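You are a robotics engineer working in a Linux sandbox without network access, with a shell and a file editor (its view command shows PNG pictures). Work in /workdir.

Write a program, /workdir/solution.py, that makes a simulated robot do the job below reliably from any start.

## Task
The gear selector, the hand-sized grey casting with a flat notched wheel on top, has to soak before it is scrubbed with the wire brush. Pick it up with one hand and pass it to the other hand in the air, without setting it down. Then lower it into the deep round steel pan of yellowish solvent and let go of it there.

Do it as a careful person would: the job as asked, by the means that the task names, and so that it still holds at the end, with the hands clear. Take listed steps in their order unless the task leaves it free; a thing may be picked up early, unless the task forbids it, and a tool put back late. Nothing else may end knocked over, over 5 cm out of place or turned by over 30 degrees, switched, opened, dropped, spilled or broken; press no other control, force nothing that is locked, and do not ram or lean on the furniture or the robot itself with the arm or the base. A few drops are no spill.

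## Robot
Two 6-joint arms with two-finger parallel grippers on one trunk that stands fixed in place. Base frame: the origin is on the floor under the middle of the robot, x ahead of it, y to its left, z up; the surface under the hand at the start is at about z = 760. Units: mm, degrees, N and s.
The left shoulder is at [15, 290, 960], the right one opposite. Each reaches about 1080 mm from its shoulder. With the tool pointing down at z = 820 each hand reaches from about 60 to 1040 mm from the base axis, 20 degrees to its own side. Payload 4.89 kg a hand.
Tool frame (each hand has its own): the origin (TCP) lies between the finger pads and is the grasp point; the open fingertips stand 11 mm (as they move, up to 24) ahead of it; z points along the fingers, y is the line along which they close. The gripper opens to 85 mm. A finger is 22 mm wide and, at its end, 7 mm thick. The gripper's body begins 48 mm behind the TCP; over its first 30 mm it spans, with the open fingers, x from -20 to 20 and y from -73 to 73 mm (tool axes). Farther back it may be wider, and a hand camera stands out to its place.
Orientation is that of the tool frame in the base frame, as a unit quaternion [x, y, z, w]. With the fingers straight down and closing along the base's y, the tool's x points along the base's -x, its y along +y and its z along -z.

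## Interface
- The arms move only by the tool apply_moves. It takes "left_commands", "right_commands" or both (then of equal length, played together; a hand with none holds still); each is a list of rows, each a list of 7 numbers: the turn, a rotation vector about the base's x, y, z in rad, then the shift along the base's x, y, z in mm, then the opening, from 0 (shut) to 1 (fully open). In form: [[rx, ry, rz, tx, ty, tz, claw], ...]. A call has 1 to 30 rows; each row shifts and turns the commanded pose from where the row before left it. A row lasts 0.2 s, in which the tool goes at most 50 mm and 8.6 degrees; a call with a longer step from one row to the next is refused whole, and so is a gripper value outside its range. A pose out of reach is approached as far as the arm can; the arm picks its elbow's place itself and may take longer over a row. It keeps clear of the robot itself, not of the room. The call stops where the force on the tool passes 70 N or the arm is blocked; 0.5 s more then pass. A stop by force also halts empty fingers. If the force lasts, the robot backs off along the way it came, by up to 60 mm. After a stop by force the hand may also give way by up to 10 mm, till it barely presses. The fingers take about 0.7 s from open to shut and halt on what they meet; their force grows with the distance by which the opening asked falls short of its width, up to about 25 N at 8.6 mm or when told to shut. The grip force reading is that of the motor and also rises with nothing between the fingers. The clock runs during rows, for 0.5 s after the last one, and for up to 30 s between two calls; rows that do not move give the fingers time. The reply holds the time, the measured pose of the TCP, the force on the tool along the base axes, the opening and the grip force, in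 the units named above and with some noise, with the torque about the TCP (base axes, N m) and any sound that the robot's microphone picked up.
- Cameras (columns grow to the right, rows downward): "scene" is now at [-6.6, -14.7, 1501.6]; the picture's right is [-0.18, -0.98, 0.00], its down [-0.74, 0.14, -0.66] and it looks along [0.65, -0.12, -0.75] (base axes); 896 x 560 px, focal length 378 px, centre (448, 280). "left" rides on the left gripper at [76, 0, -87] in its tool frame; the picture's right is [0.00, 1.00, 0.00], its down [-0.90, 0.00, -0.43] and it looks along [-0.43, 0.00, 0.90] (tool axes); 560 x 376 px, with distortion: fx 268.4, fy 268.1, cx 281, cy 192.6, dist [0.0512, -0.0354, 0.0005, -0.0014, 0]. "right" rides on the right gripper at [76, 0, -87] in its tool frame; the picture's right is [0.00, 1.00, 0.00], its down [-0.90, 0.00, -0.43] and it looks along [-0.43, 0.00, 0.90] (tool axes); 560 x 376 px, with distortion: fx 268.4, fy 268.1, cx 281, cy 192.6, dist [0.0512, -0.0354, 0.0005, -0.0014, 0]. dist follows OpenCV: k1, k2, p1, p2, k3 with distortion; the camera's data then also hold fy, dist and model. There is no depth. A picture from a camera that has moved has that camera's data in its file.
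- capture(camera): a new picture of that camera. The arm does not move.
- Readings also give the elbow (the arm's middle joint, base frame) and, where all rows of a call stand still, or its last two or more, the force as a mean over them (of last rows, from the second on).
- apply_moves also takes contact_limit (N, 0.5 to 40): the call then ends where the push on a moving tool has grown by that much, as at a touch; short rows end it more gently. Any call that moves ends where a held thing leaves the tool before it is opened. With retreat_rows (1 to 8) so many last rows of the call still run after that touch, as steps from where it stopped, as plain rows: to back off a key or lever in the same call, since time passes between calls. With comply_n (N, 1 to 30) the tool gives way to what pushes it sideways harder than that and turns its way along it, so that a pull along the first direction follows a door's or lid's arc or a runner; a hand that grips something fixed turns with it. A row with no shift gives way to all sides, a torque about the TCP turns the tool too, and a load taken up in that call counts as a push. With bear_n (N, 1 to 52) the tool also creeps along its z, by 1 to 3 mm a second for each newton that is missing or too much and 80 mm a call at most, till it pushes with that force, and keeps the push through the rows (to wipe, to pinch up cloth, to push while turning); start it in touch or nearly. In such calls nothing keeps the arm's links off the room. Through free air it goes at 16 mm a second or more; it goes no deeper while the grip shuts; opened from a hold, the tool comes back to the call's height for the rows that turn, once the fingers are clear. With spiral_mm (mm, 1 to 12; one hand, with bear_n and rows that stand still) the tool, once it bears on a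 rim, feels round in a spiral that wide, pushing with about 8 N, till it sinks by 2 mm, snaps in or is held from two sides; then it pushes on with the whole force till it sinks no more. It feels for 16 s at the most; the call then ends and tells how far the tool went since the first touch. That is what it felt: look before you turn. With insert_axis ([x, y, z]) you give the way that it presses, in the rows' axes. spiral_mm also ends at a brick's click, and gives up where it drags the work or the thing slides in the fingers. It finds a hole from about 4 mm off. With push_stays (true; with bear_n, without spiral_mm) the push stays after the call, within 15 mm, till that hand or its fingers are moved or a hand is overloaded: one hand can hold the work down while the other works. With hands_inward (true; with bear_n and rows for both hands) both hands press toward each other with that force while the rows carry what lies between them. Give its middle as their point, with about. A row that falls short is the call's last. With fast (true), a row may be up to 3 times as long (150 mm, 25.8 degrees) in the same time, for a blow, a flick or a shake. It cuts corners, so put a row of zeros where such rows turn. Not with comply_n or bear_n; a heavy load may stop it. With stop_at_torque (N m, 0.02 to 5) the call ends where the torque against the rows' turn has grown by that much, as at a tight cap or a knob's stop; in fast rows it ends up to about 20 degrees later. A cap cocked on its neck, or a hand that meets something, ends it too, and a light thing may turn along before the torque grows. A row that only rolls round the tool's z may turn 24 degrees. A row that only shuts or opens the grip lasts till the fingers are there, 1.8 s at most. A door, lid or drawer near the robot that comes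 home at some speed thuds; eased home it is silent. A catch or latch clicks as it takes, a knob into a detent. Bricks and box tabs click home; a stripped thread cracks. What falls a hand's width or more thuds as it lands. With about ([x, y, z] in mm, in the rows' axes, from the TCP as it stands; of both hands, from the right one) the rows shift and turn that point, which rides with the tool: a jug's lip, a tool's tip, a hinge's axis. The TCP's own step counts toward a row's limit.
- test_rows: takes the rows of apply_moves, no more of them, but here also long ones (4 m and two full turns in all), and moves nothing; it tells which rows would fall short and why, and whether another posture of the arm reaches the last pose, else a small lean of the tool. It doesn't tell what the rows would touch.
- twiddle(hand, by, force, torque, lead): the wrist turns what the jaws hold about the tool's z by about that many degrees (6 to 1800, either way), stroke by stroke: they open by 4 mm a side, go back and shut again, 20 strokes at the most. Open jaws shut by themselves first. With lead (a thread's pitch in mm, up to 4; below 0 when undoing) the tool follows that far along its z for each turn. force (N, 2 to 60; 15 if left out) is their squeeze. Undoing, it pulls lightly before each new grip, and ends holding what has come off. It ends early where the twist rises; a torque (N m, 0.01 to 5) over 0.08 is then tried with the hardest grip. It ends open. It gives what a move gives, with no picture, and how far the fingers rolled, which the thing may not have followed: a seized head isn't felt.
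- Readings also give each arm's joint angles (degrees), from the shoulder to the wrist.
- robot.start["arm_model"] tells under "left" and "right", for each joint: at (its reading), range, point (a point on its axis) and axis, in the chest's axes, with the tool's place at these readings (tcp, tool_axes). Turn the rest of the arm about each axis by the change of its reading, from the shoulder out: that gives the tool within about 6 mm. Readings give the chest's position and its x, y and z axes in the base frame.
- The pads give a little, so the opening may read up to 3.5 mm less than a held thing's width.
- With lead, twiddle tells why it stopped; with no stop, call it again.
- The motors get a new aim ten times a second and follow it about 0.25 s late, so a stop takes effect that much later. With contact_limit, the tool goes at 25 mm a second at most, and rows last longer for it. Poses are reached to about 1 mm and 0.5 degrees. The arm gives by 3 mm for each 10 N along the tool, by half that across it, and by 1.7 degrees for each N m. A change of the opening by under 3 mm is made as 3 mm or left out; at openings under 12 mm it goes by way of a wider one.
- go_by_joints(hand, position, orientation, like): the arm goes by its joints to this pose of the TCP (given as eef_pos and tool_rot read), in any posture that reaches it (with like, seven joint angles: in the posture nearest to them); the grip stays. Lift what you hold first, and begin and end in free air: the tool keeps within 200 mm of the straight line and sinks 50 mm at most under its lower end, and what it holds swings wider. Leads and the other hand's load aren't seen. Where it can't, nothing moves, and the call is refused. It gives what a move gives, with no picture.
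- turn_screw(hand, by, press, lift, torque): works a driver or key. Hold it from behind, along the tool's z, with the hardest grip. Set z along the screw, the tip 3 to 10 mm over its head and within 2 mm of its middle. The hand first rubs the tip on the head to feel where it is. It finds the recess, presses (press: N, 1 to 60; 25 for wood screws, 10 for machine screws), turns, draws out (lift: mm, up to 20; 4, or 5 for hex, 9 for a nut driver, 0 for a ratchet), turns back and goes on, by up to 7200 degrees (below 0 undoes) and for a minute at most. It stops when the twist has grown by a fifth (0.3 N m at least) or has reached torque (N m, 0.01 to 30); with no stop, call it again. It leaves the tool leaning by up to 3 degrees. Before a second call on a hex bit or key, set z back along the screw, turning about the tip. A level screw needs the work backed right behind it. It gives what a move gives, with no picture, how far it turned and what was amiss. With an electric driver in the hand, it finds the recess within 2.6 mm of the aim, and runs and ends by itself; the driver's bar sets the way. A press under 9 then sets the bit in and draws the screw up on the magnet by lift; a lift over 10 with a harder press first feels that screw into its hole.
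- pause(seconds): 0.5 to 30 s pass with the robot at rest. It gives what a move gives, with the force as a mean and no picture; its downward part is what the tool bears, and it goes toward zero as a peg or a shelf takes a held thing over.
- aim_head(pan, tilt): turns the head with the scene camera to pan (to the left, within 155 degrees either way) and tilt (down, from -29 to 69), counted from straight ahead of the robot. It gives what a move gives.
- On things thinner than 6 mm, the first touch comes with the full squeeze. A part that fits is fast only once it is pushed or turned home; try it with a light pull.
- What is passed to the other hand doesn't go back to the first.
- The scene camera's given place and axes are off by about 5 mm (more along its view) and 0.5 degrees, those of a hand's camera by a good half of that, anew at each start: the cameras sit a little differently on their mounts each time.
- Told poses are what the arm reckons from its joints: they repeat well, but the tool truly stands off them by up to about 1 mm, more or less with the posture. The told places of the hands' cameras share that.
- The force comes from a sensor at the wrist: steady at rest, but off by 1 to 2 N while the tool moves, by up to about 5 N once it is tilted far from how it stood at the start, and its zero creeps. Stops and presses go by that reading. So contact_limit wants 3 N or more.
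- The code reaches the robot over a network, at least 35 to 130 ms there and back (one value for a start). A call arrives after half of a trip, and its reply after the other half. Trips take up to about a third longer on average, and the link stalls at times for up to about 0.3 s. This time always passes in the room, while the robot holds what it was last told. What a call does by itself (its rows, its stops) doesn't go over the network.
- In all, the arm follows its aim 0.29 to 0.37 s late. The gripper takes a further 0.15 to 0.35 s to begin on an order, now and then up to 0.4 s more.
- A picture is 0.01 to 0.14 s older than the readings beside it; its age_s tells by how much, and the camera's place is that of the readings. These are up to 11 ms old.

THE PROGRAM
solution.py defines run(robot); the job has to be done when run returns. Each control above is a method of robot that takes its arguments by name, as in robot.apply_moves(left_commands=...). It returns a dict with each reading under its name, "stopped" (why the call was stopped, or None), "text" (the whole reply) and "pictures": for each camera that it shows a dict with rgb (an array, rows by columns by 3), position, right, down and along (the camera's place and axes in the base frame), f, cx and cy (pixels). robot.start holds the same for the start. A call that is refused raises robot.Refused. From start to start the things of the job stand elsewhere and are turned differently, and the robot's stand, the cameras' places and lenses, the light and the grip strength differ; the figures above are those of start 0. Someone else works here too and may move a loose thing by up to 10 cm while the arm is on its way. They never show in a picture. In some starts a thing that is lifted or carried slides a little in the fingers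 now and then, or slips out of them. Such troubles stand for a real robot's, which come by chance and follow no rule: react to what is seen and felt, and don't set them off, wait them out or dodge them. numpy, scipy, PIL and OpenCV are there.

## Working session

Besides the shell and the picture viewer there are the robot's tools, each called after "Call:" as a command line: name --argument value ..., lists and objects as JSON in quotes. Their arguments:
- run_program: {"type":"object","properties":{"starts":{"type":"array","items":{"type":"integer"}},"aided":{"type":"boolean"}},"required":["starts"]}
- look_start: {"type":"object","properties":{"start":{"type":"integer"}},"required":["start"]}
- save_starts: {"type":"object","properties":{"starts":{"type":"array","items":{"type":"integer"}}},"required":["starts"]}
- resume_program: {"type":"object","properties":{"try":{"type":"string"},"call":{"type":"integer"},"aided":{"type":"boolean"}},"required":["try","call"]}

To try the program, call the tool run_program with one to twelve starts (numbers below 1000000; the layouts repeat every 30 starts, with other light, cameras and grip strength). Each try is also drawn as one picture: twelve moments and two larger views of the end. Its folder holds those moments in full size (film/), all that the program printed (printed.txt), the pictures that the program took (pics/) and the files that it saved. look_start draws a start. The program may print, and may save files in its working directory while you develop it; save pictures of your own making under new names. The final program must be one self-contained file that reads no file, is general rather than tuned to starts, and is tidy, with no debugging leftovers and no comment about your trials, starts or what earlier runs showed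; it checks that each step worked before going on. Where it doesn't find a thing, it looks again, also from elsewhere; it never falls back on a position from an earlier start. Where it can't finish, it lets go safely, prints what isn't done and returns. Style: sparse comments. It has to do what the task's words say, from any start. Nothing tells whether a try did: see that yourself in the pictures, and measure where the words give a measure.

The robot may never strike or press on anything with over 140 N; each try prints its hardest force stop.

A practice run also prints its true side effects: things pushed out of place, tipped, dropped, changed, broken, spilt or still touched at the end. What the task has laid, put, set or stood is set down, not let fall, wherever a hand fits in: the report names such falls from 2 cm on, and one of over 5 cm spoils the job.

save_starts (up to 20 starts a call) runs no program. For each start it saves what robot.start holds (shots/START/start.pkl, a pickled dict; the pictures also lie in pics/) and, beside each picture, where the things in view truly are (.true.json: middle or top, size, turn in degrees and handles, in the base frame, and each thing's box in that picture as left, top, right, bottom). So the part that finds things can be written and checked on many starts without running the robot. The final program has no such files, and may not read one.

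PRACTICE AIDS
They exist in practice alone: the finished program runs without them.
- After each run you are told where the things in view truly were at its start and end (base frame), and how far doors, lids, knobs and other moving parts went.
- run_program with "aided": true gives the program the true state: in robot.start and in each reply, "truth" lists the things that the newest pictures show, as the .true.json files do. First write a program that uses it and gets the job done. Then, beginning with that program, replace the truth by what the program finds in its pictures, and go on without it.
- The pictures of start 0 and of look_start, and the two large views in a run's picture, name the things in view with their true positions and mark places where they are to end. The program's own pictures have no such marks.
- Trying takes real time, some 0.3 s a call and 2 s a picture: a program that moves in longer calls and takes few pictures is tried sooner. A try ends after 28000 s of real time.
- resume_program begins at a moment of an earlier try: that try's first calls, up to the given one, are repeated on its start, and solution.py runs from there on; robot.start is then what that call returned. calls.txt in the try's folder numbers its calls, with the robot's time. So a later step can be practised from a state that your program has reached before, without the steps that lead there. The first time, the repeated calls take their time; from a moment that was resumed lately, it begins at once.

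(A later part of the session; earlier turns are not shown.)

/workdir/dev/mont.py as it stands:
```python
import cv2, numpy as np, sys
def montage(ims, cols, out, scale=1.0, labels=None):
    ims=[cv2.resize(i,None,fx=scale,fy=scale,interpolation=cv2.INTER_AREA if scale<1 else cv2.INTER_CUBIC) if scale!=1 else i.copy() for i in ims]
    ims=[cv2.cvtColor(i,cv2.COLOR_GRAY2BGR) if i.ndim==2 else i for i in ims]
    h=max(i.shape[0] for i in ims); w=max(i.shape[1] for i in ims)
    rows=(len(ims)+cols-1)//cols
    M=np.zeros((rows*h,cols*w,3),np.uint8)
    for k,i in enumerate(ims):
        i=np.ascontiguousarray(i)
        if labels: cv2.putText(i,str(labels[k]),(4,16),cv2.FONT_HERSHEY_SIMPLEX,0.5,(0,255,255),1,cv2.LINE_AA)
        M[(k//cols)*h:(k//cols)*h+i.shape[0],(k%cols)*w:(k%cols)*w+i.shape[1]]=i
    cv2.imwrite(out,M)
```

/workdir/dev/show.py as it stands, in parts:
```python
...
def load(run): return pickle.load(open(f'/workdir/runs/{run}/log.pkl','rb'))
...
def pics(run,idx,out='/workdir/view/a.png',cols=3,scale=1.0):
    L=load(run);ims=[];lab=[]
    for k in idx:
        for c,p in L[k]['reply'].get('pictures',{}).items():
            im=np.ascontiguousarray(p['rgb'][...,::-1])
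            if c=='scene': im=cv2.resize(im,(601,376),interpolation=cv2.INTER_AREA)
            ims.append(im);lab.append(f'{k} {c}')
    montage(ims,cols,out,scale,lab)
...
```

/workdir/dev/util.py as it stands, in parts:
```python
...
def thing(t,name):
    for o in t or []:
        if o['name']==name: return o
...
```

```bash
cd /workdir; cat dev/p3_grips.py; cat dev/p4_arms.py
```

```text
# ---------------------------------------------------------------- shapes and grips

def prism(corners, low, high):
    """Points on the side walls of an upright prism."""
    corners = np.array(corners, float)
    ring = np.vstack([np.linspace(a, b, int(np.linalg.norm(b - a) / 4) + 1, endpoint=False)
                      for a, b in zip(corners, np.roll(corners, -1, 0))])
    return np.array([[x, y, z] for x, y in ring for z in np.linspace(low, high, int((high - low) / 6) + 2)])


def block(x0, x1, y0, y1, low, high):
    return prism([(x0, y0), (x1, y0), (x1, y1), (x0, y1)], low, high)


def arc(radius, first, last):
    return list(radius * heading(np.arange(first, last + 1, 15.0))[:, :2])


CASTING = np.vstack([
    prism([(41.5, -23), *(np.array(arc(1, 0, 180)) * (41.5, 37.5) - (0, 5)), (-41.5, -23)], 0, 38),
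    prism([*arc(34.5, -155, 100), (-25, 32.5), (-52, 29), (-58, 25), (-60, 18), (-48, 0)], 38, 42),
    block(-59, 59, -23, -17, 14, 28), block(-9, 9, -53, -23, 11, 29), block(46, 62, 3.5, 37.5, 33, 57)])
FITTINGS = np.vstack([
    block(4, 20, -27, -18, 56, 63), block(46, 62, 3.5, 37.5, 56, 57),
    prism([(-37, 27), (-43, 29), (-48, 26), (-45, 0), (-52, -13), (-47, -16), (-35, 0)], 56, 62)])
SELECTOR = np.vstack([CASTING, FITTINGS, prism(arc(WHEEL_RADIUS, 0, 345), 45, WHEEL_TOP)])
WHEEL_WIDTH = 2 * WHEEL_RADIUS
OPEN = 85.0
SHORT_OPEN = 70.0


def hand_links(width):
    """A hand as bars in the tool's y-z plane: two ends, a radius, and the reach along x."""
    pad = width / 2
    y, z = pad + 7.5, np.sqrt(57.5 ** 2 - (pad - 5.7) ** 2) - 77.5
    finger = np.array([(pad + 4, z + 40.5, pad + 4, z + 11, 4, -11, 11),
                       (pad + 7, z + 28, pad + 10, z + 6, 5, -10, 10),
                       (y, z, y + 18, z - 6.5, 6, -13.5, 13.5),
                       (y, z, 13.2, -77.5, 6, -19.5, 19.5),
                       (y + 18, z - 6.5, y + 11, z - 50, 6, -13.5, 13.5)])
    body = [(-14, -65, 14, -65, 10, -20, 20), (-35, -88, 35, -88, 18, -30, 30), (0, -120, 0, -200, 38, -38, 38),
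            (-3, -103, 3, -103, 18, 40, 102), (0, -88, 0, -115, 12, -58, -36)]
    return np.vstack([finger, finger * (-1, 1, -1, 1, 1, 1, 1), body])


def hand_skin(width):
    points = []
    for y0, z0, y1, z1, radius, x0, x1 in hand_links(width):
        spine = np.linspace((y0, z0), (y1, z1), int(np.hypot(y1 - y0, z1 - z0) / 10) + 2)
        round_it = radius * heading(np.arange(0, 360, 60.0 if radius < 8 else 30.0))[:, :2]
        points += [(x, *(p + q)) for x in np.linspace(x0, x1, 3) for p in spine for q in round_it]
    return np.array(points)


def clearance(tool, width, points):
    """The least distance from a hand at this pose to the points."""
    links, p = hand_links(width), carry(inv(tool), points)
    bar, offset = links[:, 2:4] - links[:, :2], p[:, None, 1:] - links[:, :2]
    share = np.clip(np.sum(offset * bar, -1) / np.sum(bar * bar, -1), 0, 1)
    round_it = np.linalg.norm(offset - share[..., None] * bar, axis=-1) - links[:, 4]
    beside = np.maximum(links[:, 5] - p[:, :1], p[:, :1] - links[:, 6])
    outside = np.hypot(np.maximum(round_it, 0), np.maximum(beside, 0))
    return float(np.min(outside + np.minimum(np.maximum(round_it, beside), 0)))


def rim_grips():
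    """Tool poses, in the selector's frame, that take the wheel by its rim; the plainest first."""
    options = [(abs(lean + 3) + 2 * abs(side) + 0.8 * min(abs(across - 100), 6 + abs(across - 65)), across, lean, side)
               for across in range(60, 116, 5) for lean in range(-45, 46, 5) for side in (-10, -5, 0, 5, 10)]
    for _, across, lean, side in sorted(options):
        rot = turn(Z, across - 90) @ turn(Y, -lean) @ turn(X, side) @ DOWN
        depth = 3.5 - abs(lean) / 8 - abs(side) / 3
        yield frame(rot, 50 * Z + depth * rot[:, 2])


def flat_grips(giver):
    """Tool poses that take the selector by its foot and its wheel's top, with their room beside the giver."""
    skin = carry(giver, hand_skin(WHEEL_WIDTH))
    skin = skin[np.linalg.norm(skin - 30 * Z, axis=1) < 190]
    grips = []
    for side in (*range(65, 121, 5), *range(225, 251, 5)):
        out = heading(float(side))
        if abs(out @ giver[:3, 1]) > 0.87:
            continue
        for offset in (-9, -4.5, 0, 4.5, 9):
            grip = frame(np.column_stack([np.cross(out, Z), Z, -out]),
                         28 * out + offset * np.cross(Z, out) + WHEEL_TOP / 2 * Z)
            own = clearance(grip, WHEEL_TOP + 2, FITTINGS)
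            for pose in (grip, grip @ frame(turn(Z, 180))) if own > 2 else ():
                room = min(own, *(clearance(pose, width, skin) for width in (WHEEL_TOP, SHORT_OPEN)))
                grips.append((room - 0.1 * abs(offset), pose))
    return sorted((g for g in grips if g[0] > 1.5), key=lambda g: -g[0])


# ---------------------------------------------------------------- arms

class Trouble(Exception):
    """A step did not work out."""


class Dropped(Trouble):
    """The selector has left the fingers."""


class Arm:
    """Joint angles for a tool pose, in the posture that the arm starts in."""

    def __init__(self, model, chest, sign):
        joints = [0, 1, 3, 4, 5, 6]
        points, axes = np.array(model['point'])[joints] + chest, np.array(model['axis'])[joints]
        wrist = points[5] + axes[5] * ((points[4] - points[5]) @ axes[5])
        self.sign, self.base = sign, points[0]
        self.upper, self.fore = (np.linalg.norm(np.cross(points[k + 1] - points[k], axes[1])) for k in (1, 2))
        self.side = (wrist - self.base) @ axes[1]
        self.wrist = np.linalg.norm(wrist - points[4])
        self.tool = np.linalg.norm(np.array(model['tcp']) + chest - wrist)
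        self.range = np.array(model['range'], float)[joints]

    def joints(self, pose):
        """None where the pose is out of reach, or near a limit or a singular posture."""
        x, y, z = pose[:3, :3].T
        wrist = pose[:3, 3] - self.tool * z - self.base
        out = np.hypot(*wrist[:2])
        if out < abs(self.side) + 90:
            return None
        swing = bearing(wrist) - np.degrees(np.arcsin(self.side / out))
        ahead, across = heading(swing), heading(swing + 90)
        link = unit(np.cross(z, across))
        end = wrist - self.wrist * link
        length = np.hypot(end @ ahead, end[2])
        if abs(z @ across) > 0.88 or not 200 < length < self.upper + self.fore - 4:
            return None
        elbow = np.arccos((length ** 2 - self.upper ** 2 - self.fore ** 2) / (2 * self.upper * self.fore))
        shoulder = np.arctan2(end @ ahead, end[2]) - np.arctan2(self.fore * np.sin(elbow),
                                                                self.upper + self.fore * np.cos(elbow))
        angles = np.degrees([-self.sign * np.radians(swing), shoulder, elbow,
                             shoulder + elbow + np.arctan2(link[2], link @ ahead),
                             np.arccos(-self.sign * (z @ across)), self.sign * np.arctan2(-y @ link, -x @ link)])
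        inside = np.all((angles > self.range[:, 0] + 4) & (angles < self.range[:, 1] - 4))
        return angles if inside else None

    def reaches(self, *poses):
        return all(self.joints(pose) is not None for pose in poses)

    def within_reach(self, pose):
        """The pose, drawn toward the shoulder as far as need be."""
        inward = unit((self.base - pose[:3, 3]) * (1, 1, 0))
        poses = (shift(d * inward) @ pose for d in range(0, 200, 10))
        return next((p for p in poses if self.reaches(p, shift(-5 * inward) @ p)), None)

    def way(self, start, goal, step=45.0, angle=8.0):
        """Poses along a straight line, eased in and out, that turn whichever way the wrist allows."""
        change = goal[:3, :3] @ start[:3, :3].T
        quat = Rotation.from_matrix(change).as_quat()
        spin = (2 * bearing((quat[3], quat[2])) + 180) % 360 - 180
        tilt = np.degrees(Rotation.from_matrix(turn(Z, -spin) @ change).as_rotvec())
        for spin in (spin, spin - np.copysign(360, spin)):
            rows = max(gap(start, goal)[0] / step, np.hypot(spin, np.linalg.norm(tilt)) / angle)
            times = np.linspace(0, 1, int(1.5 * rows) + 3)
            poses = [frame(turn(Z, spin * t) @ turn(tilt, t) @ start[:3, :3],
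                           start[:3, 3] + t * (goal[:3, 3] - start[:3, 3])) for t in times ** 2 * (3 - 2 * times)]
            angles = [self.joints(pose) for pose in poses]
            first = next((k for k, a in enumerate(angles[:4]) if a is not None), 0)
            if all(a is not None for a in angles[first:]) and np.all(abs(np.diff(angles[first:], axis=0)) < 40):
                return poses
        return None


class Hand:
    """One arm with its gripper and camera."""

    def __init__(self, robot, readings, name):
        self.robot, self.readings, self.name = robot, readings, name
        self.arm = Arm(readings['arm_model'][name], np.array(readings['chest position']), 1 if name == 'left' else -1)
        self.opening = OPEN
        self.holding = None
        self.mount = None
        self.home = self.pose

    def read(self, what):
        return np.array(self.readings[f'{self.name}_{what}'], float)

    @property
    def pose(self):
        return frame(Rotation.from_quat(self.read('tool_rot')).as_matrix(), self.read('eef_pos'))

    def send(self, rows, **options):
        rows = [[*map(float, row), self.opening / OPEN] for row in rows]
        self.readings.update(self.robot.apply_moves(**{f'{self.name}_commands': rows}, **options))
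        stopped = self.readings['stopped']
        if self.holding and ('left the tool' in (stopped or '') or self.read('width') < self.holding - 7):
            self.holding = None
            raise Dropped(f'the selector slipped out of the {self.name} hand')
        return stopped

    def go(self, goal, touch=None, step=45.0, angle=8.0):
        """Move along a straight line. False if it ends at a touch of that many newtons."""
        if self.holding:
            step, angle = min(step, 30.0), min(angle, 6.0)
        poses = self.arm.way(self.pose, goal, step, angle)
        if poses is None:
            raise Trouble(f'the {self.name} arm has no way to {np.round(goal[:3, 3])}')
        rows = [[*Rotation.from_matrix(b[:3, :3] @ a[:3, :3].T).as_rotvec(), *(b[:3, 3] - a[:3, 3])]
                for a, b in zip(poses, poses[1:])]
        for first in range(0, len(rows), 30):
            stopped = self.send(rows[first:first + 30], **({'contact_limit': touch} if touch else {}))
            if stopped and touch:
                return False
            if stopped:
                raise Trouble(f'the {self.name} arm was stopped: {stopped}')
        distance, off = gap(self.pose, goal)
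        if distance > 8 or off > 4:
            raise Trouble(f'the {self.name} arm fell short of {np.round(goal[:3, 3])}')
        return True

    def set_opening(self, width):
        if width > self.opening:
            self.holding = None
        self.opening = width
        self.send([np.zeros(6)])
        return float(self.read('width'))

    def seize(self, width):
        """Shut firmly, but only a little past this width. True if the jaws halt there."""
        reached = self.set_opening(width - 11)
        self.holding = width if abs(reached - width + 0.5) < 3.5 else None
        return self.holding is not None

    def force(self):
        self.readings.update(self.robot.pause(seconds=0.6))
        return self.read('mean force')

    def view(self, picture=None):
        picture = picture or self.robot.capture(camera=self.name)['pictures'][self.name]
        if self.mount is None and self.read('width') > OPEN - 0.5:
            mount, share = find_mount(View(picture), self.pose)
            self.mount = mount if share > 0.8 else None
        return View(picture, self.mount)
```

```bash
cd /workdir; cat dev/p5_job.py; cat dev/p9_dev.py; cat dev/util.py; cat dev/show.py
```

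```text
# ---------------------------------------------------------------- the job

SLOPE = 38.0
CARRY = PAN_RIM + 25
SURVEY = [(780, 150), (780, -200), (740, 480), (740, -480), (500, 250), (500, -250)]


def back(pose, distance):
    return pose @ shift(-distance * Z)


def at_height(tool, grip, lowest):
    """The tool pose, raised or lowered till the lowest point of the held selector is at this height."""
    return shift((lowest - carry(tool @ inv(grip), SELECTOR)[:, 2].min()) * Z) @ tool


def sloping(grip, place, direction):
    """A selector pose, with its middle at a place, that has the hand of a flat grip pointing down a slope."""
    rot = turn(Z, direction) @ turn(Y, SLOPE) @ turn(Z, -bearing(grip[:3, 2]))
    return frame(rot, np.asarray(place) - 28 * rot[:, 2])


def strain(angles):
    """How far a posture is from an easy one."""
    return np.inf if angles is None else float(np.sum(((angles[2:] - (95, 90, 90, 0)) / (50, 80, 35, 200)) ** 2))


class Job:
    def __init__(self, robot):
        self.robot = robot
        self.readings = dict(robot.start)
        self.hands = [Hand(robot, self.readings, name) for name in ('left', 'right')]
        self.pan = None

    def scene(self):
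        return View(self.robot.capture(camera='scene')['pictures']['scene'])

    def find_pan(self):
        self.pan = pan_in(self.scene(), (650, 0), 600)
        if self.pan is None:
            raise Trouble('the pan is not to be seen')

    def find_selector(self, hands):
        for x, y in SURVEY:
            hand = min(hands, key=lambda h: abs(h.arm.base[1] - y))
            pose = hand.arm.within_reach(frame(turn(Y, 8) @ DOWN, (x, y, BENCH + 320)))
            hand.go(pose)
            found = standing_in(hand.view(), (x + 50, y), 330)
            if found is not None:
                return found
        raise Trouble('the selector is not to be seen')

    def plan_pick(self, hand, part, passing):
        for grip in rim_grips():
            options = []
            for turned in (grip, grip @ frame(turn(Z, 180))):
                tool = part @ turned
                if hand.arm.reaches(tool, back(tool, 45), shift(25 * Z) @ tool):
                    options.append((abs(hand.arm.joints(tool)[5]) - 200 * tool[2, 0], turned))
            if options and clearance(grip, WHEEL_WIDTH, np.vstack([CASTING, FITTINGS])) > 0:
                for _, turned in sorted(options, key=lambda o: o[0]):
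                    flats = flat_grips(turned) if passing else [(99, None)]
                    if flats and flats[0][0] > 4.5:
                        return turned
        raise Trouble('the selector is out of reach')

    def pick(self, hand, part, passing):
        """Take the standing selector by its wheel and lift it. Gives the grip."""
        hand.set_opening(OPEN)
        grip = self.plan_pick(hand, part, passing)
        for distance in (130, 45):
            hand.go(hand.arm.within_reach(back(part @ grip, distance)))
            seen = standing_in(hand.view(), part[:3, 3], 130)
            if seen is None or gap(seen, part)[0] > 15:
                raise Trouble('the selector is not where it was')
            part = seen
        hand.go(back(part @ grip, 35))
        if not hand.go(part @ grip, touch=4.0):
            raise Trouble('a finger met something on its way round the wheel')
        empty = hand.force()
        if not hand.seize(WHEEL_WIDTH):
            raise Trouble('the jaws missed the wheel')
        hand.go(shift(25 * Z) @ hand.pose, step=8)
        print('weight', hand.force() - empty)
        return self.regrip(hand, grip)

    def regrip(self, hand, grip):
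        """The rim grip as it now is."""
        part = held_in(hand.view(), hand.pose @ inv(grip))
        if part is None:
            raise Trouble('the wheel is not seen between the fingers')
        return inv(part) @ hand.pose

    def plan_pass(self, giver, taker, grip):
        flats = flat_grips(grip)
        if not flats:
            raise Trouble('there is no room for the second hand')
        flats = [flat for room, flat in flats if room > flats[0][0] - 0.5][:4]
        options = []
        for flat in flats:
            for x in (480, 540, 600, 660):
                for y in range(-300, 351, 50):
                    apart = np.hypot(x - self.pan[0], y - self.pan[1])
                    if apart < PAN_RADIUS + 130:
                        continue
                    for direction in -taker.arm.sign * np.arange(20, 111, 15):
                        part = sloping(flat, (x, y, CARRY + 45), direction)
                        cost = strain(giver.arm.joints(part @ grip)) + strain(taker.arm.joints(part @ flat)) \
                            + (apart + gap(part, giver.pose)[0]) / 200
                        options.append((cost, part, flat))
        for cost, part, flat in sorted(options, key=lambda o: o[0]):
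            if cost < np.inf and taker.arm.reaches(back(part @ flat, 110)) \
                    and giver.arm.reaches(back(part @ grip, 120)):
                return part, flat
        raise Trouble('the hands find no place to meet')

    def hand_over(self, giver, taker, grip):
        giver.go(giver.arm.within_reach(at_height(giver.pose, grip, CARRY)))
        part, flat = self.plan_pass(giver, taker, grip)
        upright = at_height(frame(turn(Z, bearing(part[:3, :3] @ flat[:3, 2]) - bearing(flat[:3, 2])), part[:3, 3]) @ grip,
                            grip, CARRY)
        giver.go(upright)
        giver.go(part @ grip)
        taker.set_opening(SHORT_OPEN)
        taker.go(shift(60 * Z) @ back(part @ flat, 160))
        grip = self.regrip(giver, grip)
        part = giver.pose @ inv(grip)
        flats = flat_grips(grip)
        room, flat = next((r, f) for r, f in flats if gap(f, flat)[1] < 25)
        print('room', room, np.round(flat[:3, 3]), bearing(-flat[:3, 2]))
        taker.go(back(part @ flat, 75))
        if not taker.go(part @ flat, touch=4.0):
            raise Trouble('the second hand met something')
        self.scene(), taker.view()
        empty = taker.force()
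        if not taker.seize(WHEEL_TOP):
            raise Trouble('the second hand missed')
        giver.view()
        giver.set_opening(OPEN)
        print('away', giver.go(back(giver.pose, 50), touch=6.0))
        giver.go(back(giver.pose, 70))
        print('weight', taker.force() - empty)
        giver.view()
        giver.go(giver.home)
        return flat

    def lower(self, hand, grip):
        self.find_pan()
        options = []
        for direction in -hand.arm.sign * np.arange(-30, 121, 15):
            tool = sloping(grip, self.pan + 18 * heading(direction), direction) @ grip
            low, high = at_height(tool, grip, PAN_FLOOR), at_height(tool, grip, CARRY)
            options.append((strain(hand.arm.joints(low)) + strain(hand.arm.joints(high)) + gap(high, hand.pose)[1] / 60, low, high))
        _, low, high = min(options, key=lambda o: o[0])
        hand.go(high)
        hand.view(), self.scene()
        hand.go(shift(30 * Z) @ low, touch=6.0)
        print('touch', hand.go(shift(-12 * Z) @ low, touch=3.0, step=3), hand.pose[2, 3] - low[2, 3])
        hand.view(), self.scene()
        hand.set_opening(SHORT_OPEN)
        hand.view()
        print('out', hand.go(back(hand.pose, 45), touch=6.0))
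        hand.view()
        hand.go(shift(100 * Z) @ hand.pose)
        hand.go(frame(turn(Y, 8) @ DOWN, (*self.pan[:2], BENCH + 280)))
        hand.set_opening(OPEN)
        print('final', standing_in(hand.view(), self.pan, 90, PAN_FLOOR))

    def run(self):
        for hand in self.hands:
            hand.view(self.robot.start['pictures'][hand.name])
        self.find_pan()
        giver, taker = self.hands
        for _ in range(4):
            try:
                part = self.find_selector(self.hands)
                grip = self.pick(giver, part, True)
                grip = self.hand_over(giver, taker, grip)
                break
            except Trouble as trouble:
                print(trouble)
                if giver.holding or taker.holding:
                    return
                giver.set_opening(OPEN)
                giver.go(giver.arm.within_reach(back(giver.pose, 100)))
        self.lower(taker, grip)


def run(robot):
    try:
        Job(robot).run()
    except Trouble as trouble:
        print('Not done:', trouble)


# ---- development tail
import pickle, sys, traceback, time
np.set_printoptions(suppress=True, precision=1, linewidth=200)
class Recorder:
    def __init__(s, robot):
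        s.robot = robot; s.start = robot.start; s.Refused = robot.Refused; s.log = [dict(call='start', reply=robot.start, where='')]
    def __getattr__(s, name):
        def call(**kw):
            where = '/'.join(f'{f.name}:{f.lineno}' for f in traceback.extract_stack()[:-1] if f.name not in ('send', 'run', '<module>', 'real_run') and 'solution' in f.filename)
            r = getattr(s.robot, name)(**kw)
            s.log.append(dict(call=name, kw=kw, reply=r, where=where))
            if r.get('stopped'): print('  [%d] stopped: %s @ %s' % (len(s.log) - 1, r['stopped'], where))
            return r
        return call
real_run = run
def run(robot):
    rec = Recorder(robot)
    try:
        real_run(rec)
    finally:
        pickle.dump(rec.log, open('log.pkl', 'wb'))
import sys,pickle,time,json
sys.path.insert(0,'/workdir/dev')
from vis import *
from mont import montage
np.set_printoptions(suppress=True,linewidth=200)
def tool(s,h): return frame(Rotation.from_quat(s[h+'_tool_rot']).as_matrix(),s[h+'_eef_pos'])
def six(m): return np.r_[m[:3,3],np.degrees(Rotation.from_matrix(m[:3,:3]).as_rotvec())].round(1)
def thing(t,name):
    for o in t or []:
        if o['name']==name: return o
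def true_pose(t):
    w=thing(t,'selector wheel');g=thing(t,'gear selector')
    if w is None or g is None: return None
    z=unit(np.array(w['axis'],float))
    x=heading(g['yaw']*1.);x[2]=-(x@z)/z[2];x=unit(x)
    return frame(np.c_[x,np.cross(z,x),z],np.array(w['pivot'])-50*z)
def mount_of(i,h):
    s=pickle.load(open(f'/workdir/shots/{i}/start.pkl','rb')); return find_mount(View(s['pictures'][h]),tool(s,h))[0]
def overlay(v,pts,S=3,col=(0,255,0),im=None,gamma=0.7):
    if im is None:
        im=cv2.resize(v.rgb[...,::-1],None,fx=S,fy=S,interpolation=cv2.INTER_CUBIC); im=(255*(im/255.)**gamma).astype(np.uint8)
    for u in v.project(pts): cv2.circle(im,(int(round(u[0]*S+(S-1)/2)),int(round(u[1]*S+(S-1)/2))),1,col,-1)
    return im
def crop(im,c,w,h):
    im=cv2.copyMakeBorder(im,h,h,w,w,0);c=np.clip(np.round(c).astype(int),0,[im.shape[1]-2*w,im.shape[0]-2*h])
    return im[c[1]+h//2:c[1]+h//2+h,c[0]+w//2:c[0]+w//2+w]
import sys;sys.path.insert(0,'/workdir/dev')
from util import *
def load(run): return pickle.load(open(f'/workdir/runs/{run}/log.pkl','rb'))
def table(run,a=0,b=999):
    L=load(run);st={}
    for k,l in enumerate(L):
        r=l['reply'];st.update({q:v for q,v in r.items() if q not in('pictures',)})
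        if not a<=k<=b: continue
        T=true_pose(r.get('truth'))
        s=f"{k:3d} {r.get('clock',0):5.1f} {l['call'][:7]:7s} {l['where'][-34:]:34s}"
        kw=l.get('kw',{})
        hs=[h for h in('left','right') if h+'_commands' in kw] or (['left','right'] if l['call']=='pause' else [])
        for h in hs:
            s+=f" {h[0]} {np.round(st[h+'_eef_pos'])} w{st[h+'_width']} F{st.get(h+'_mean force') if l['call']=='pause' else st[h+'_wrist_force']}"
        if l['call']=='capture':
            s+=' '+kw['camera']
            if T is not None:
                s+=f" part {T[:3,3].round()} tilt {np.degrees(np.arccos(T[2,2].clip(-1,1))):.0f}"
                for h in('left','right'):
                    G=inv(T)@tool(st,h)
                    if np.linalg.norm(G[:3,3])<90: s+=f" {h[0]}: {G[:3,3].round(1)} z{G[:3,2].round(2)}"
        print(s)
def pics(run,idx,out='/workdir/view/a.png',cols=3,scale=1.0):
    L=load(run);ims=[];lab=[]
    for k in idx:
        for c,p in L[k]['reply'].get('pictures',{}).items():
            im=np.ascontiguousarray(p['rgb'][...,::-1])
            if c=='scene': im=cv2.resize(im,(601,376),interpolation=cv2.INTER_AREA)
            ims.append(im);lab.append(f'{k} {c}')
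    montage(ims,cols,out,scale,lab)
if __name__=='__main__':
    table(sys.argv[1],*map(int,sys.argv[2:4]))
```

```bash
cd /workdir; cat build.sh; ls runs; python dev/show.py 009_start12; cat runs/009_start12/printed.txt; ls runs/009_start12 runs/009_start12/film
```

```text
#!/bin/bash
cd /workdir
cat dev/p1_*.py dev/p2_*.py dev/p3_*.py dev/p4_*.py dev/p5_*.py > dev/vis.py
if [ "$1" = final ]; then cp dev/vis.py solution.py; else cat dev/vis.py dev/p9_dev.py > solution.py; fi
python -c "import ast;ast.parse(open('solution.py').read())" && wc -l solution.py
003_start9
004_start9
005_start0
005_start12
005_start5
005_start9
006_start0
006_start5
007_start5
008_start5
009_start12
009_start9
  0   0.0 start                                     
  1   0.0 capture find_pan:572/scene:569             scene part [834.  97. 760.] tilt 0
  2   2.9 apply_m find_selector:580/go:499           l [ 780.  151. 1080.] w85.1 F[-0.2, -0.1, 0.0]
  3   0.0 capture find_selector:581/view:527         left part [834.  97. 760.] tilt 0
  4   4.1 apply_m pick:602/set_opening:513           l [ 780.  150. 1080.] w85.1 F[0.0, 0.1, -0.1]
  5   6.7 apply_m pick:605/go:499                    l [826.  89. 937.] w85.1 F[0.2, 0.2, 0.1]
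  6   0.0 capture pick:606/view:527                  left part [834.  97. 760.] tilt 0
  7   8.3 apply_m pick:605/go:499                    l [832.  95. 852.] w85.1 F[0.2, -0.1, 0.0]
  8   0.0 capture pick:606/view:527                  left part [834.  97. 760.] tilt 0
  9   9.5 apply_m pick:610/go:499                    l [831.  95. 843.] w85.1 F[0.5, 0.4, 0.4]
 10  11.5 apply_m pick:611/go:499                    l [835.  96. 808.] w85.1 F[0.3, -0.2, 0.1]
 11  12.7 pause   pick:613/force:523                 l [835.  96. 808.] w85.1 F[0.19, 0.01, 0.11] r [ 646. -452. 1064.] w85.1 F[-0.53, 0.43, 0.19]
 12  13.9 apply_m pick:614/seize:518/set_opening:513 l [835.  96. 808.] w76.3 F[1.5, -0.4, 0.3]
 13  15.8 apply_m pick:616/go:499                    l [835.  97. 833.] w76.3 F[0.1, 0.3, -4.8]
 14  17.1 pause   pick:617/force:523                 l [835.  97. 833.] w76.3 F[0.27, 0.11, -4.89] r [ 646. -452. 1064.] w85.1 F[-0.51, 0.49, 0.15]
 15   0.0 capture pick:618/regrip:622/view:527       left part [834.  97. 785.] tilt 0 l: [-0.5  0.5 48. ] z[-0.09 -0.02 -1.  ]
 16  18.8 apply_m hand_over:651/go:499               l [835.  97. 910.] w76.3 F[0.1, 0.1, -4.9]
 17  25.7 apply_m hand_over:655/go:499               l [693. -41. 910.] w76.3 F[0.3, 0.0, -4.6]
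 18  28.3 apply_m hand_over:655/go:499               l [667. -67. 910.] w76.3 F[0.5, 0.3, -4.3]
 19  31.2 apply_m hand_over:656/go:499               l [656. -38. 922.] w76.3 F[-1.1, -0.1, -4.2]
 20  32.6 apply_m hand_over:657/set_opening:513      r [ 646. -452. 1064.] w70.4 F[-0.3, 0.3, -0.2]
 21  35.6 apply_m hand_over:658/go:499               r [ 703. -192. 1082.] w70.4 F[-2.5, 0.0, -0.9]
 22   0.0 capture hand_over:659/regrip:622/view:527  left part [666. -65. 883.] tilt 37 l: [ 0.3 -0.5 48.5] z[-0.08 -0.02 -1.  ]
 23  37.7 apply_m hand_over:664/go:499               r [ 679. -130.  968.] w70.4 F[-2.2, -0.2, -0.3]
 24  41.4 apply_m hand_over:665/go:499               r [660. -74. 922.] w70.4 F[-2.2, -0.1, -0.6]
 25   0.0 capture hand_over:667/scene:569            scene part [666. -65. 883.] tilt 37 l: [ 0.  -0.5 48.6] z[-0.08 -0.02 -1.  ] r: [-22.3 -20.5  27.7] z[ 0.5   0.86 -0.  ]
 26   0.0 capture hand_over:667/view:527             right part [666. -65. 883.] tilt 37 l: [ 0.  -0.5 48.6] z[-0.08 -0.02 -1.  ] r: [-22.3 -20.5  27.7] z[ 0.5   0.86 -0.  ]
 27  42.6 pause   hand_over:668/force:523            l [656. -38. 922.] w76.3 F[-1.37, 0.16, -4.24] r [660. -74. 923.] w70.4 F[-2.03, -0.02, -0.66]
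 28  44.1 apply_m over:669/seize:518/set_opening:513 r [659. -74. 923.] w55.3 F[-3.5, 0.6, 1.0]
 29   0.0 capture hand_over:671/view:527             left part [666. -65. 883.] tilt 37 l: [ 0.1 -0.2 47.9] z[-0.08 -0.02 -1.  ] r: [-22.7 -20.4  28.5] z[ 0.5   0.87 -0.  ]
 30  45.4 apply_m hand_over:672/set_opening:513      l [656. -38. 923.] w85.1 F[-1.2, 0.4, -0.5]
 31  48.0 apply_m hand_over:673/go:499               l [647.  -6. 960.] w85.1 F[-1.0, -0.2, 0.1]
 32  49.4 apply_m hand_over:674/go:499               l [ 634.   37. 1013.] w85.1 F[-0.6, 0.1, -0.6]
 33  50.6 pause   hand_over:675/force:523            l [ 634.   37. 1013.] w85.1 F[-0.61, 0.25, -0.51] r [659. -74. 922.] w55.3 F[-2.36, 0.11, -1.02]
 34   0.0 capture hand_over:676/view:527             left part [667. -65. 882.] tilt 37 r: [-23.3 -19.5  28.5] z[ 0.5   0.87 -0.01]
 35  56.2 apply_m hand_over:677/go:499               l [ 548.  117. 1128.] w85.1 F[0.5, 0.2, -0.6]
 36   0.0 capture lower:681/find_pan:572/scene:569   scene part [666. -65. 882.] tilt 37 r: [-22.7 -20.2  28.2] z[ 0.5   0.87 -0.01]
 37  60.5 apply_m lower:688/go:499                   r [ 616. -305.  922.] w55.3 F[-1.9, 0.2, -1.2]
 38   0.0 capture lower:689/view:527                 right part [ 622. -295.  882.] tilt 38 r: [-22.5 -20.1  28.2] z[ 0.5   0.86 -0.  ]
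 39   0.0 capture lower:689/scene:569                scene part [ 622. -295.  882.] tilt 38 r: [-22.5 -20.1  28.2] z[ 0.5   0.86 -0.  ]
 40  63.9 apply_m lower:690/go:499                   r [ 615. -304.  857.] w55.3 F[-2.0, -0.2, 0.0]
 41  67.9 apply_m lower:691/go:499                   r [ 615. -305.  826.] w55.3 F[-2.8, 0.0, 0.4]
 42   0.0 capture lower:692/view:527                 right part [ 621. -294.  786.] tilt 38 r: [-23.3 -20.5  28.1] z[ 0.5   0.87 -0.01]
 43   0.0 capture lower:692/scene:569                scene part [ 621. -294.  786.] tilt 38 r: [-23.3 -20.5  28.1] z[ 0.5   0.87 -0.01]
 44  69.3 apply_m lower:693/set_opening:513          r [ 615. -304.  826.] w70.4 F[-3.4, 3.1, 1.1]
 45   0.0 capture lower:694/view:527                 right part [ 621. -297.  784.] tilt 38 r: [-15.1 -22.7  33.4] z[ 0.48  0.88 -0.03]
 46  70.6 apply_m lower:695/go:499                   r [ 618. -310.  832.] w71.3 F[-2.1, -0.3, 2.2]
 47   0.0 capture lower:696/view:527                 right part [ 620. -300.  791.] tilt 51 r: [-16.4 -31.6  22.5] z[0.48 0.86 0.2 ]
 48  73.2 apply_m lower:697/go:499                   r [ 617. -309.  929.] w70.7 F[-2.3, -0.3, -0.7]
 49  76.4 apply_m lower:698/go:499                   r [ 621. -297. 1040.] w70.7 F[0.5, -0.1, 0.2]
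 50  77.6 apply_m lower:699/set_opening:513          r [ 621. -297. 1040.] w85.1 F[0.4, -0.2, 0.0]
 51   0.0 capture lower:700/view:527                 right part [ 608. -294.  797.] tilt 84
weight [ 0.1  0.1 -5. ]
room 7.507079126558143 [-22. -20.  27.] -120.00000000000001
away True
weight [-0.3  0.1 -0.4]
  [41] stopped: stopped in row 18 (right hand): the force on the tool changed by as much as was asked; the commanded pose now lies on the row's line, as far along as the tool got @ lower:691/go:499
touch False -0.36709036916329296
  [46] stopped: stopped in row 2 (right hand): the force on the tool changed by as much as was asked; the commanded pose now lies on the row's line, as far along as the tool got @ lower:695/go:499
out False
final None
runs/009_start12:
calls.txt
film
film.png
log.pkl
pics
printed.txt
solution.py

runs/009_start12/film:
00_0s.png
01_0s.png
02_13s.png
03_19s.png
04_31s.png
05_38s.png
06_48s.png
07_56s.png
08_61s.png
09_68s.png
10_73s.png
11_78s.png
```

```bash
cd /workdir; python dev/show.py 009_start9; cat runs/009_start9/printed.txt; cat dev/mont.py
```

```text
  0   0.0 start                                     
  1   0.0 capture find_pan:572/scene:569             scene part [740.  98. 760.] tilt 0
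  2   3.3 apply_m find_selector:580/go:499           l [ 779.  150. 1081.] w85.2 F[-0.3, 0.1, 0.1]
  3   0.0 capture find_selector:581/view:527         left part [740.  98. 760.] tilt 0
  4   4.7 apply_m pick:602/set_opening:513           l [ 779.  150. 1080.] w85.2 F[-0.5, 0.4, 0.3]
  5   9.2 apply_m pick:605/go:499                    l [741. 108. 937.] w85.2 F[0.4, 0.0, 0.2]
  6   0.0 capture pick:606/view:527                  left part [740.  98. 760.] tilt 0
  7  11.0 apply_m pick:605/go:499                    l [741. 102. 853.] w85.2 F[-0.4, 0.4, 0.6]
  8   0.0 capture pick:606/view:527                  left part [740.  98. 760.] tilt 0
  9  12.4 apply_m pick:610/go:499                    l [740. 101. 842.] w85.2 F[-0.1, -0.1, 0.1]
 10  14.6 apply_m pick:611/go:499                    l [740.  98. 808.] w85.2 F[-0.3, 0.3, 0.4]
 11  15.8 pause   pick:613/force:523                 l [740.  98. 808.] w85.2 F[-0.18, -0.02, 0.54] r [ 526. -192. 1142.] w85.2 F[0.5, -0.43, 0.03]
 12  17.3 apply_m pick:614/seize:518/set_opening:513 l [740.  98. 808.] w76.5 F[-1.5, 0.4, 1.4]
 13  19.3 apply_m pick:616/go:499                    l [740.  98. 832.] w76.5 F[-0.5, -0.1, -4.4]
 14  20.5 pause   pick:617/force:523                 l [740.  98. 832.] w76.5 F[-0.26, -0.05, -4.26] r [ 526. -192. 1142.] w85.2 F[0.49, -0.39, -0.01]
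 15   0.0 capture pick:618/regrip:622/view:527       left part [740.  98. 784.] tilt 0 l: [-0.1 -0.4 48.3] z[-0.09 -0.02 -1.  ]
 16  22.5 apply_m hand_over:651/go:499               l [741.  98. 910.] w76.5 F[-0.3, -0.1, -4.4]
 17  29.1 apply_m hand_over:655/go:499               l [586. 191. 909.] w76.5 F[-0.1, -0.3, -3.9]
 18  32.0 apply_m hand_over:656/go:499               l [610. 207. 922.] w76.5 F[-2.2, 0.1, -3.3]
 19  33.4 apply_m hand_over:657/set_opening:513      r [ 526. -192. 1142.] w70.5 F[0.2, -0.6, -0.3]
 20  39.6 apply_m hand_over:658/go:499               r [ 474.  122. 1081.] w69.9 F[1.9, -0.6, -0.9]
 21   0.0 capture hand_over:659/regrip:622/view:527  left part [581. 189. 879.] tilt 39 l: [ 0.6 -0.1 54.8] z[-0.09 -0.01 -1.  ]
 22  41.9 apply_m hand_over:664/go:499               r [522. 159. 964.] w69.9 F[1.7, 0.0, -2.2]
 23  45.7 apply_m hand_over:665/go:499               r [572. 193. 917.] w69.9 F[0.6, -0.1, -0.5]
 24   0.0 capture hand_over:667/scene:569            scene part [581. 189. 879.] tilt 39 l: [ 0.5 -0.  54.8] z[-0.09 -0.01 -1.  ] r: [-21.6 -19.5  26.2] z[0.51 0.86 0.01]
 25   0.0 capture hand_over:667/view:527             right part [581. 189. 879.] tilt 39 l: [ 0.5 -0.  54.8] z[-0.09 -0.01 -1.  ] r: [-21.6 -19.5  26.2] z[0.51 0.86 0.01]
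 26  47.2 pause   hand_over:668/force:523            l [610. 207. 922.] w76.5 F[-1.98, 0.08, -3.25] r [572. 193. 917.] w69.9 F[0.55, -0.15, -0.9]
 27  48.8 apply_m over:669/seize:518/set_opening:513 r [572. 193. 917.] w55.2 F[0.8, 0.4, 1.0]
 28   0.0 capture hand_over:671/view:527             left part [581. 188. 878.] tilt 39 l: [-0.2  0.3 55.4] z[-0.09 -0.01 -1.  ] r: [-22.5 -19.5  27.8] z[0.51 0.86 0.01]
 29  50.2 apply_m hand_over:672/set_opening:513      l [610. 207. 922.] w85.2 F[-2.2, 0.7, 0.6]
 30  53.0 apply_m hand_over:673/go:499               l [639. 223. 959.] w85.2 F[-2.0, 0.4, 0.5]
 31  54.6 apply_m hand_over:674/go:499               l [ 681.  245. 1011.] w85.2 F[-1.7, 0.1, 0.7]
 32  55.8 pause   hand_over:675/force:523            l [ 681.  245. 1011.] w85.2 F[-2.17, 0.16, 0.47] r [572. 193. 916.] w54.9 F[1.52, 0.43, -1.03]
 33   0.0 capture hand_over:676/view:527             left part [581. 189. 877.] tilt 39 r: [-21.8 -19.9  27.1] z[0.51 0.86 0.01]
 34  58.7 apply_m hand_over:677/go:499               l [ 522.  205. 1071.] w85.2 F[-0.1, 0.3, 0.3]
 35   0.0 capture lower:681/find_pan:572/scene:569   scene part [581. 189. 877.] tilt 39 r: [-21.9 -19.9  27.1] z[0.51 0.86 0.01]
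weight [-0.1 -0.  -4.8]
room 9.36876511835141 [-22. -20.  27.] -120.00000000000001
away True
weight [ 1.   0.6 -0.1]
Not done: the pan is not to be seen
import cv2, numpy as np, sys
def montage(ims, cols, out, scale=1.0, labels=None):
    ims=[cv2.resize(i,None,fx=scale,fy=scale,interpolation=cv2.INTER_AREA if scale<1 else cv2.INTER_CUBIC) if scale!=1 else i.copy() for i in ims]
    ims=[cv2.cvtColor(i,cv2.COLOR_GRAY2BGR) if i.ndim==2 else i for i in ims]
    h=max(i.shape[0] for i in ims); w=max(i.shape[1] for i in ims)
    rows=(len(ims)+cols-1)//cols
    M=np.zeros((rows*h,cols*w,3),np.uint8)
    for k,i in enumerate(ims):
        i=np.ascontiguousarray(i)
        if labels: cv2.putText(i,str(labels[k]),(4,16),cv2.FONT_HERSHEY_SIMPLEX,0.5,(0,255,255),1,cv2.LINE_AA)
        M[(k//cols)*h:(k//cols)*h+i.shape[0],(k%cols)*w:(k%cols)*w+i.shape[1]]=i
    cv2.imwrite(out,M)
```

```bash
cd /workdir; cat > /tmp/t.py <<'E'
import sys;sys.path.insert(0,'/workdir/dev')
from show import *
import glob
t=json.load(open(glob.glob('shots/12/pics/*scene*.true.json')[0]))
print(json.dumps(t)[:3000])
L=load('009_start12')
for k in (1,36,39,43,51):
    print(k,thing(L[k]['reply']['truth'],'pan') or [o for o in L[k]['reply']['truth'] if 'pan' in o['name']])
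for k in (11,14,27,33,37,40,41,44,46,48):
    r=L[k]['reply'];print(k,r.get('left_torque'),r.get('right_torque'),r.get('right_wrist_force'))
print(L[33]['reply']['text'])
pics('009_start12',[36,38,39,42,45,47])
E
python /tmp/t.py
```

```text
{"time_s": 0.0, "things": [{"name": "gear selector", "centre": [834.0, 94.0, 788.0], "size": [122.0, 72.0, 57.0], "yaw": -154.0, "tilt": 0, "foot_top_z": [760.0, 817.0], "box": [278, 221, 313, 258]}, {"name": "parts wash pan", "centre": [626.0, -295.0, 798.0], "size": [240.0, 234.0, 76.0], "yaw": 175.0, "tilt": 0, "foot_top_z": [760.0, 836.0], "box": [410, 208, 510, 295]}, {"name": "wire brush", "centre": [844.0, -364.0, 775.0], "size": [247.0, 20.0, 30.0], "yaw": 68.0, "tilt": 0, "foot_top_z": [759.0, 790.0], "box": [411, 194, 497, 207]}, {"name": "selector wheel", "centre": [832.0, 100.0, 807.0], "handles": [[834.0, 97.0, 810.0]], "moves": "turns", "axis": [0.0, 0.0, 1.0], "pivot": [834.0, 97.0, 810.0], "now": 0.0, "shut_open": [-36.0, 36.0], "box": [269, 220, 302, 254]}]}
1 [{'name': 'parts wash pan', 'centre': [626.0, -295.0, 798.0], 'size': [240.0, 234.0, 76.0], 'yaw': 175.0, 'tilt': 0, 'foot_top_z': [760.0, 836.0]}]
36 [{'name': 'parts wash pan', 'centre': [626.0, -295.0, 798.0], 'size': [240.0, 234.0, 76.0], 'yaw': 175.0, 'tilt': 0, 'foot_top_z': [760.0, 836.0]}]
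39 [{'name': 'parts wash pan', 'centre': [626.0, -295.0, 798.0], 'size': [240.0, 234.0, 76.0], 'yaw': 175.0, 'tilt': 0, 'foot_top_z': [760.0, 836.0]}]
43 [{'name': 'parts wash pan', 'centre': [626.0, -295.0, 798.0], 'size': [240.0, 234.0, 76.0], 'yaw': 175.0, 'tilt': 0, 'foot_top_z': [760.0, 836.0]}]
51 [{'name': 'parts wash pan', 'centre': [629.0, -304.0, 798.0], 'size': [240.0, 234.0, 76.0], 'yaw': 176.0, 'tilt': 0, 'foot_top_z': [760.0, 836.0]}]
11 [0.01, 0.02, 0.0] [-0.09, -0.07, -0.04] [-0.6, 0.6, 0.3]
14 [0.02, 0.03, 0.0] [-0.06, -0.04, -0.04] [-0.4, 0.4, 0.3]
27 [0.01, -0.14, 0.05] [0.07, -0.19, -0.26] [-2.1, -0.1, -0.5]
33 [-0.06, -0.06, -0.06] [-0.02, -0.21, -0.29] [-2.4, -0.1, -0.9]
37 [-0.01, 0.06, 0.01] [-0.04, -0.13, -0.23] [-1.9, 0.2, -1.2]
40 [-0.02, 0.08, 0.0] [-0.09, -0.2, -0.24] [-2.0, -0.2, 0.0]
41 [0.0, 0.09, 0.0] [0.03, -0.24, -0.29] [-2.8, 0.0, 0.4]
44 [-0.04, 0.12, 0.0] [-0.08, -0.27, -0.24] [-3.4, 3.1, 1.1]
46 [-0.02, 0.11, 0.0] [0.2, -0.15, -0.26] [-2.1, -0.3, 2.2]
48 [-0.02, 0.08, 0.0] [0.09, -0.16, -0.28] [-2.3, -0.3, -0.7]
clock: 50.6
left_eef_pos: [633.7, 36.8, 1013.2]
left_tool_rot: [0.813, 0.469, -0.081, 0.336]
left_wrist_force: [-0.4, 0.3, -0.2]
left_mean force: [-0.61, 0.25, -0.51]
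left_torque: [-0.06, -0.06, -0.06]
left_width: 85.1
left_finger_force: 0.1
left_joint angles: [10.4, 18.2, 0.0, 102.8, 142.1, 54.7, -102.9]
left_elbow: [190.1, 389.2, 1364.0]
right_eef_pos: [659.3, -74.1, 921.9]
right_tool_rot: [-0.16, 0.883, 0.434, -0.08]
right_wrist_force: [-2.4, -0.1, -0.9]
right_mean force: [-2.36, 0.11, -1.02]
right_torque: [-0.02, -0.21, -0.29]
right_width: 55.3
right_finger_force: 43.0
right_joint angles: [2.8, 35.2, 0.0, 85.7, 99.0, 41.0, -27.8]
right_elbow: [303.9, -400.9, 1306.9]
chest position: [0.2, -0.1, 959.9]
chest axes: [[1.0, 0.0, -0.0001], [0.0, 1.0, 0.0], [0.0001, 0.0, 1.0]]
head pan, tilt: [-20.7, 49.8]
```

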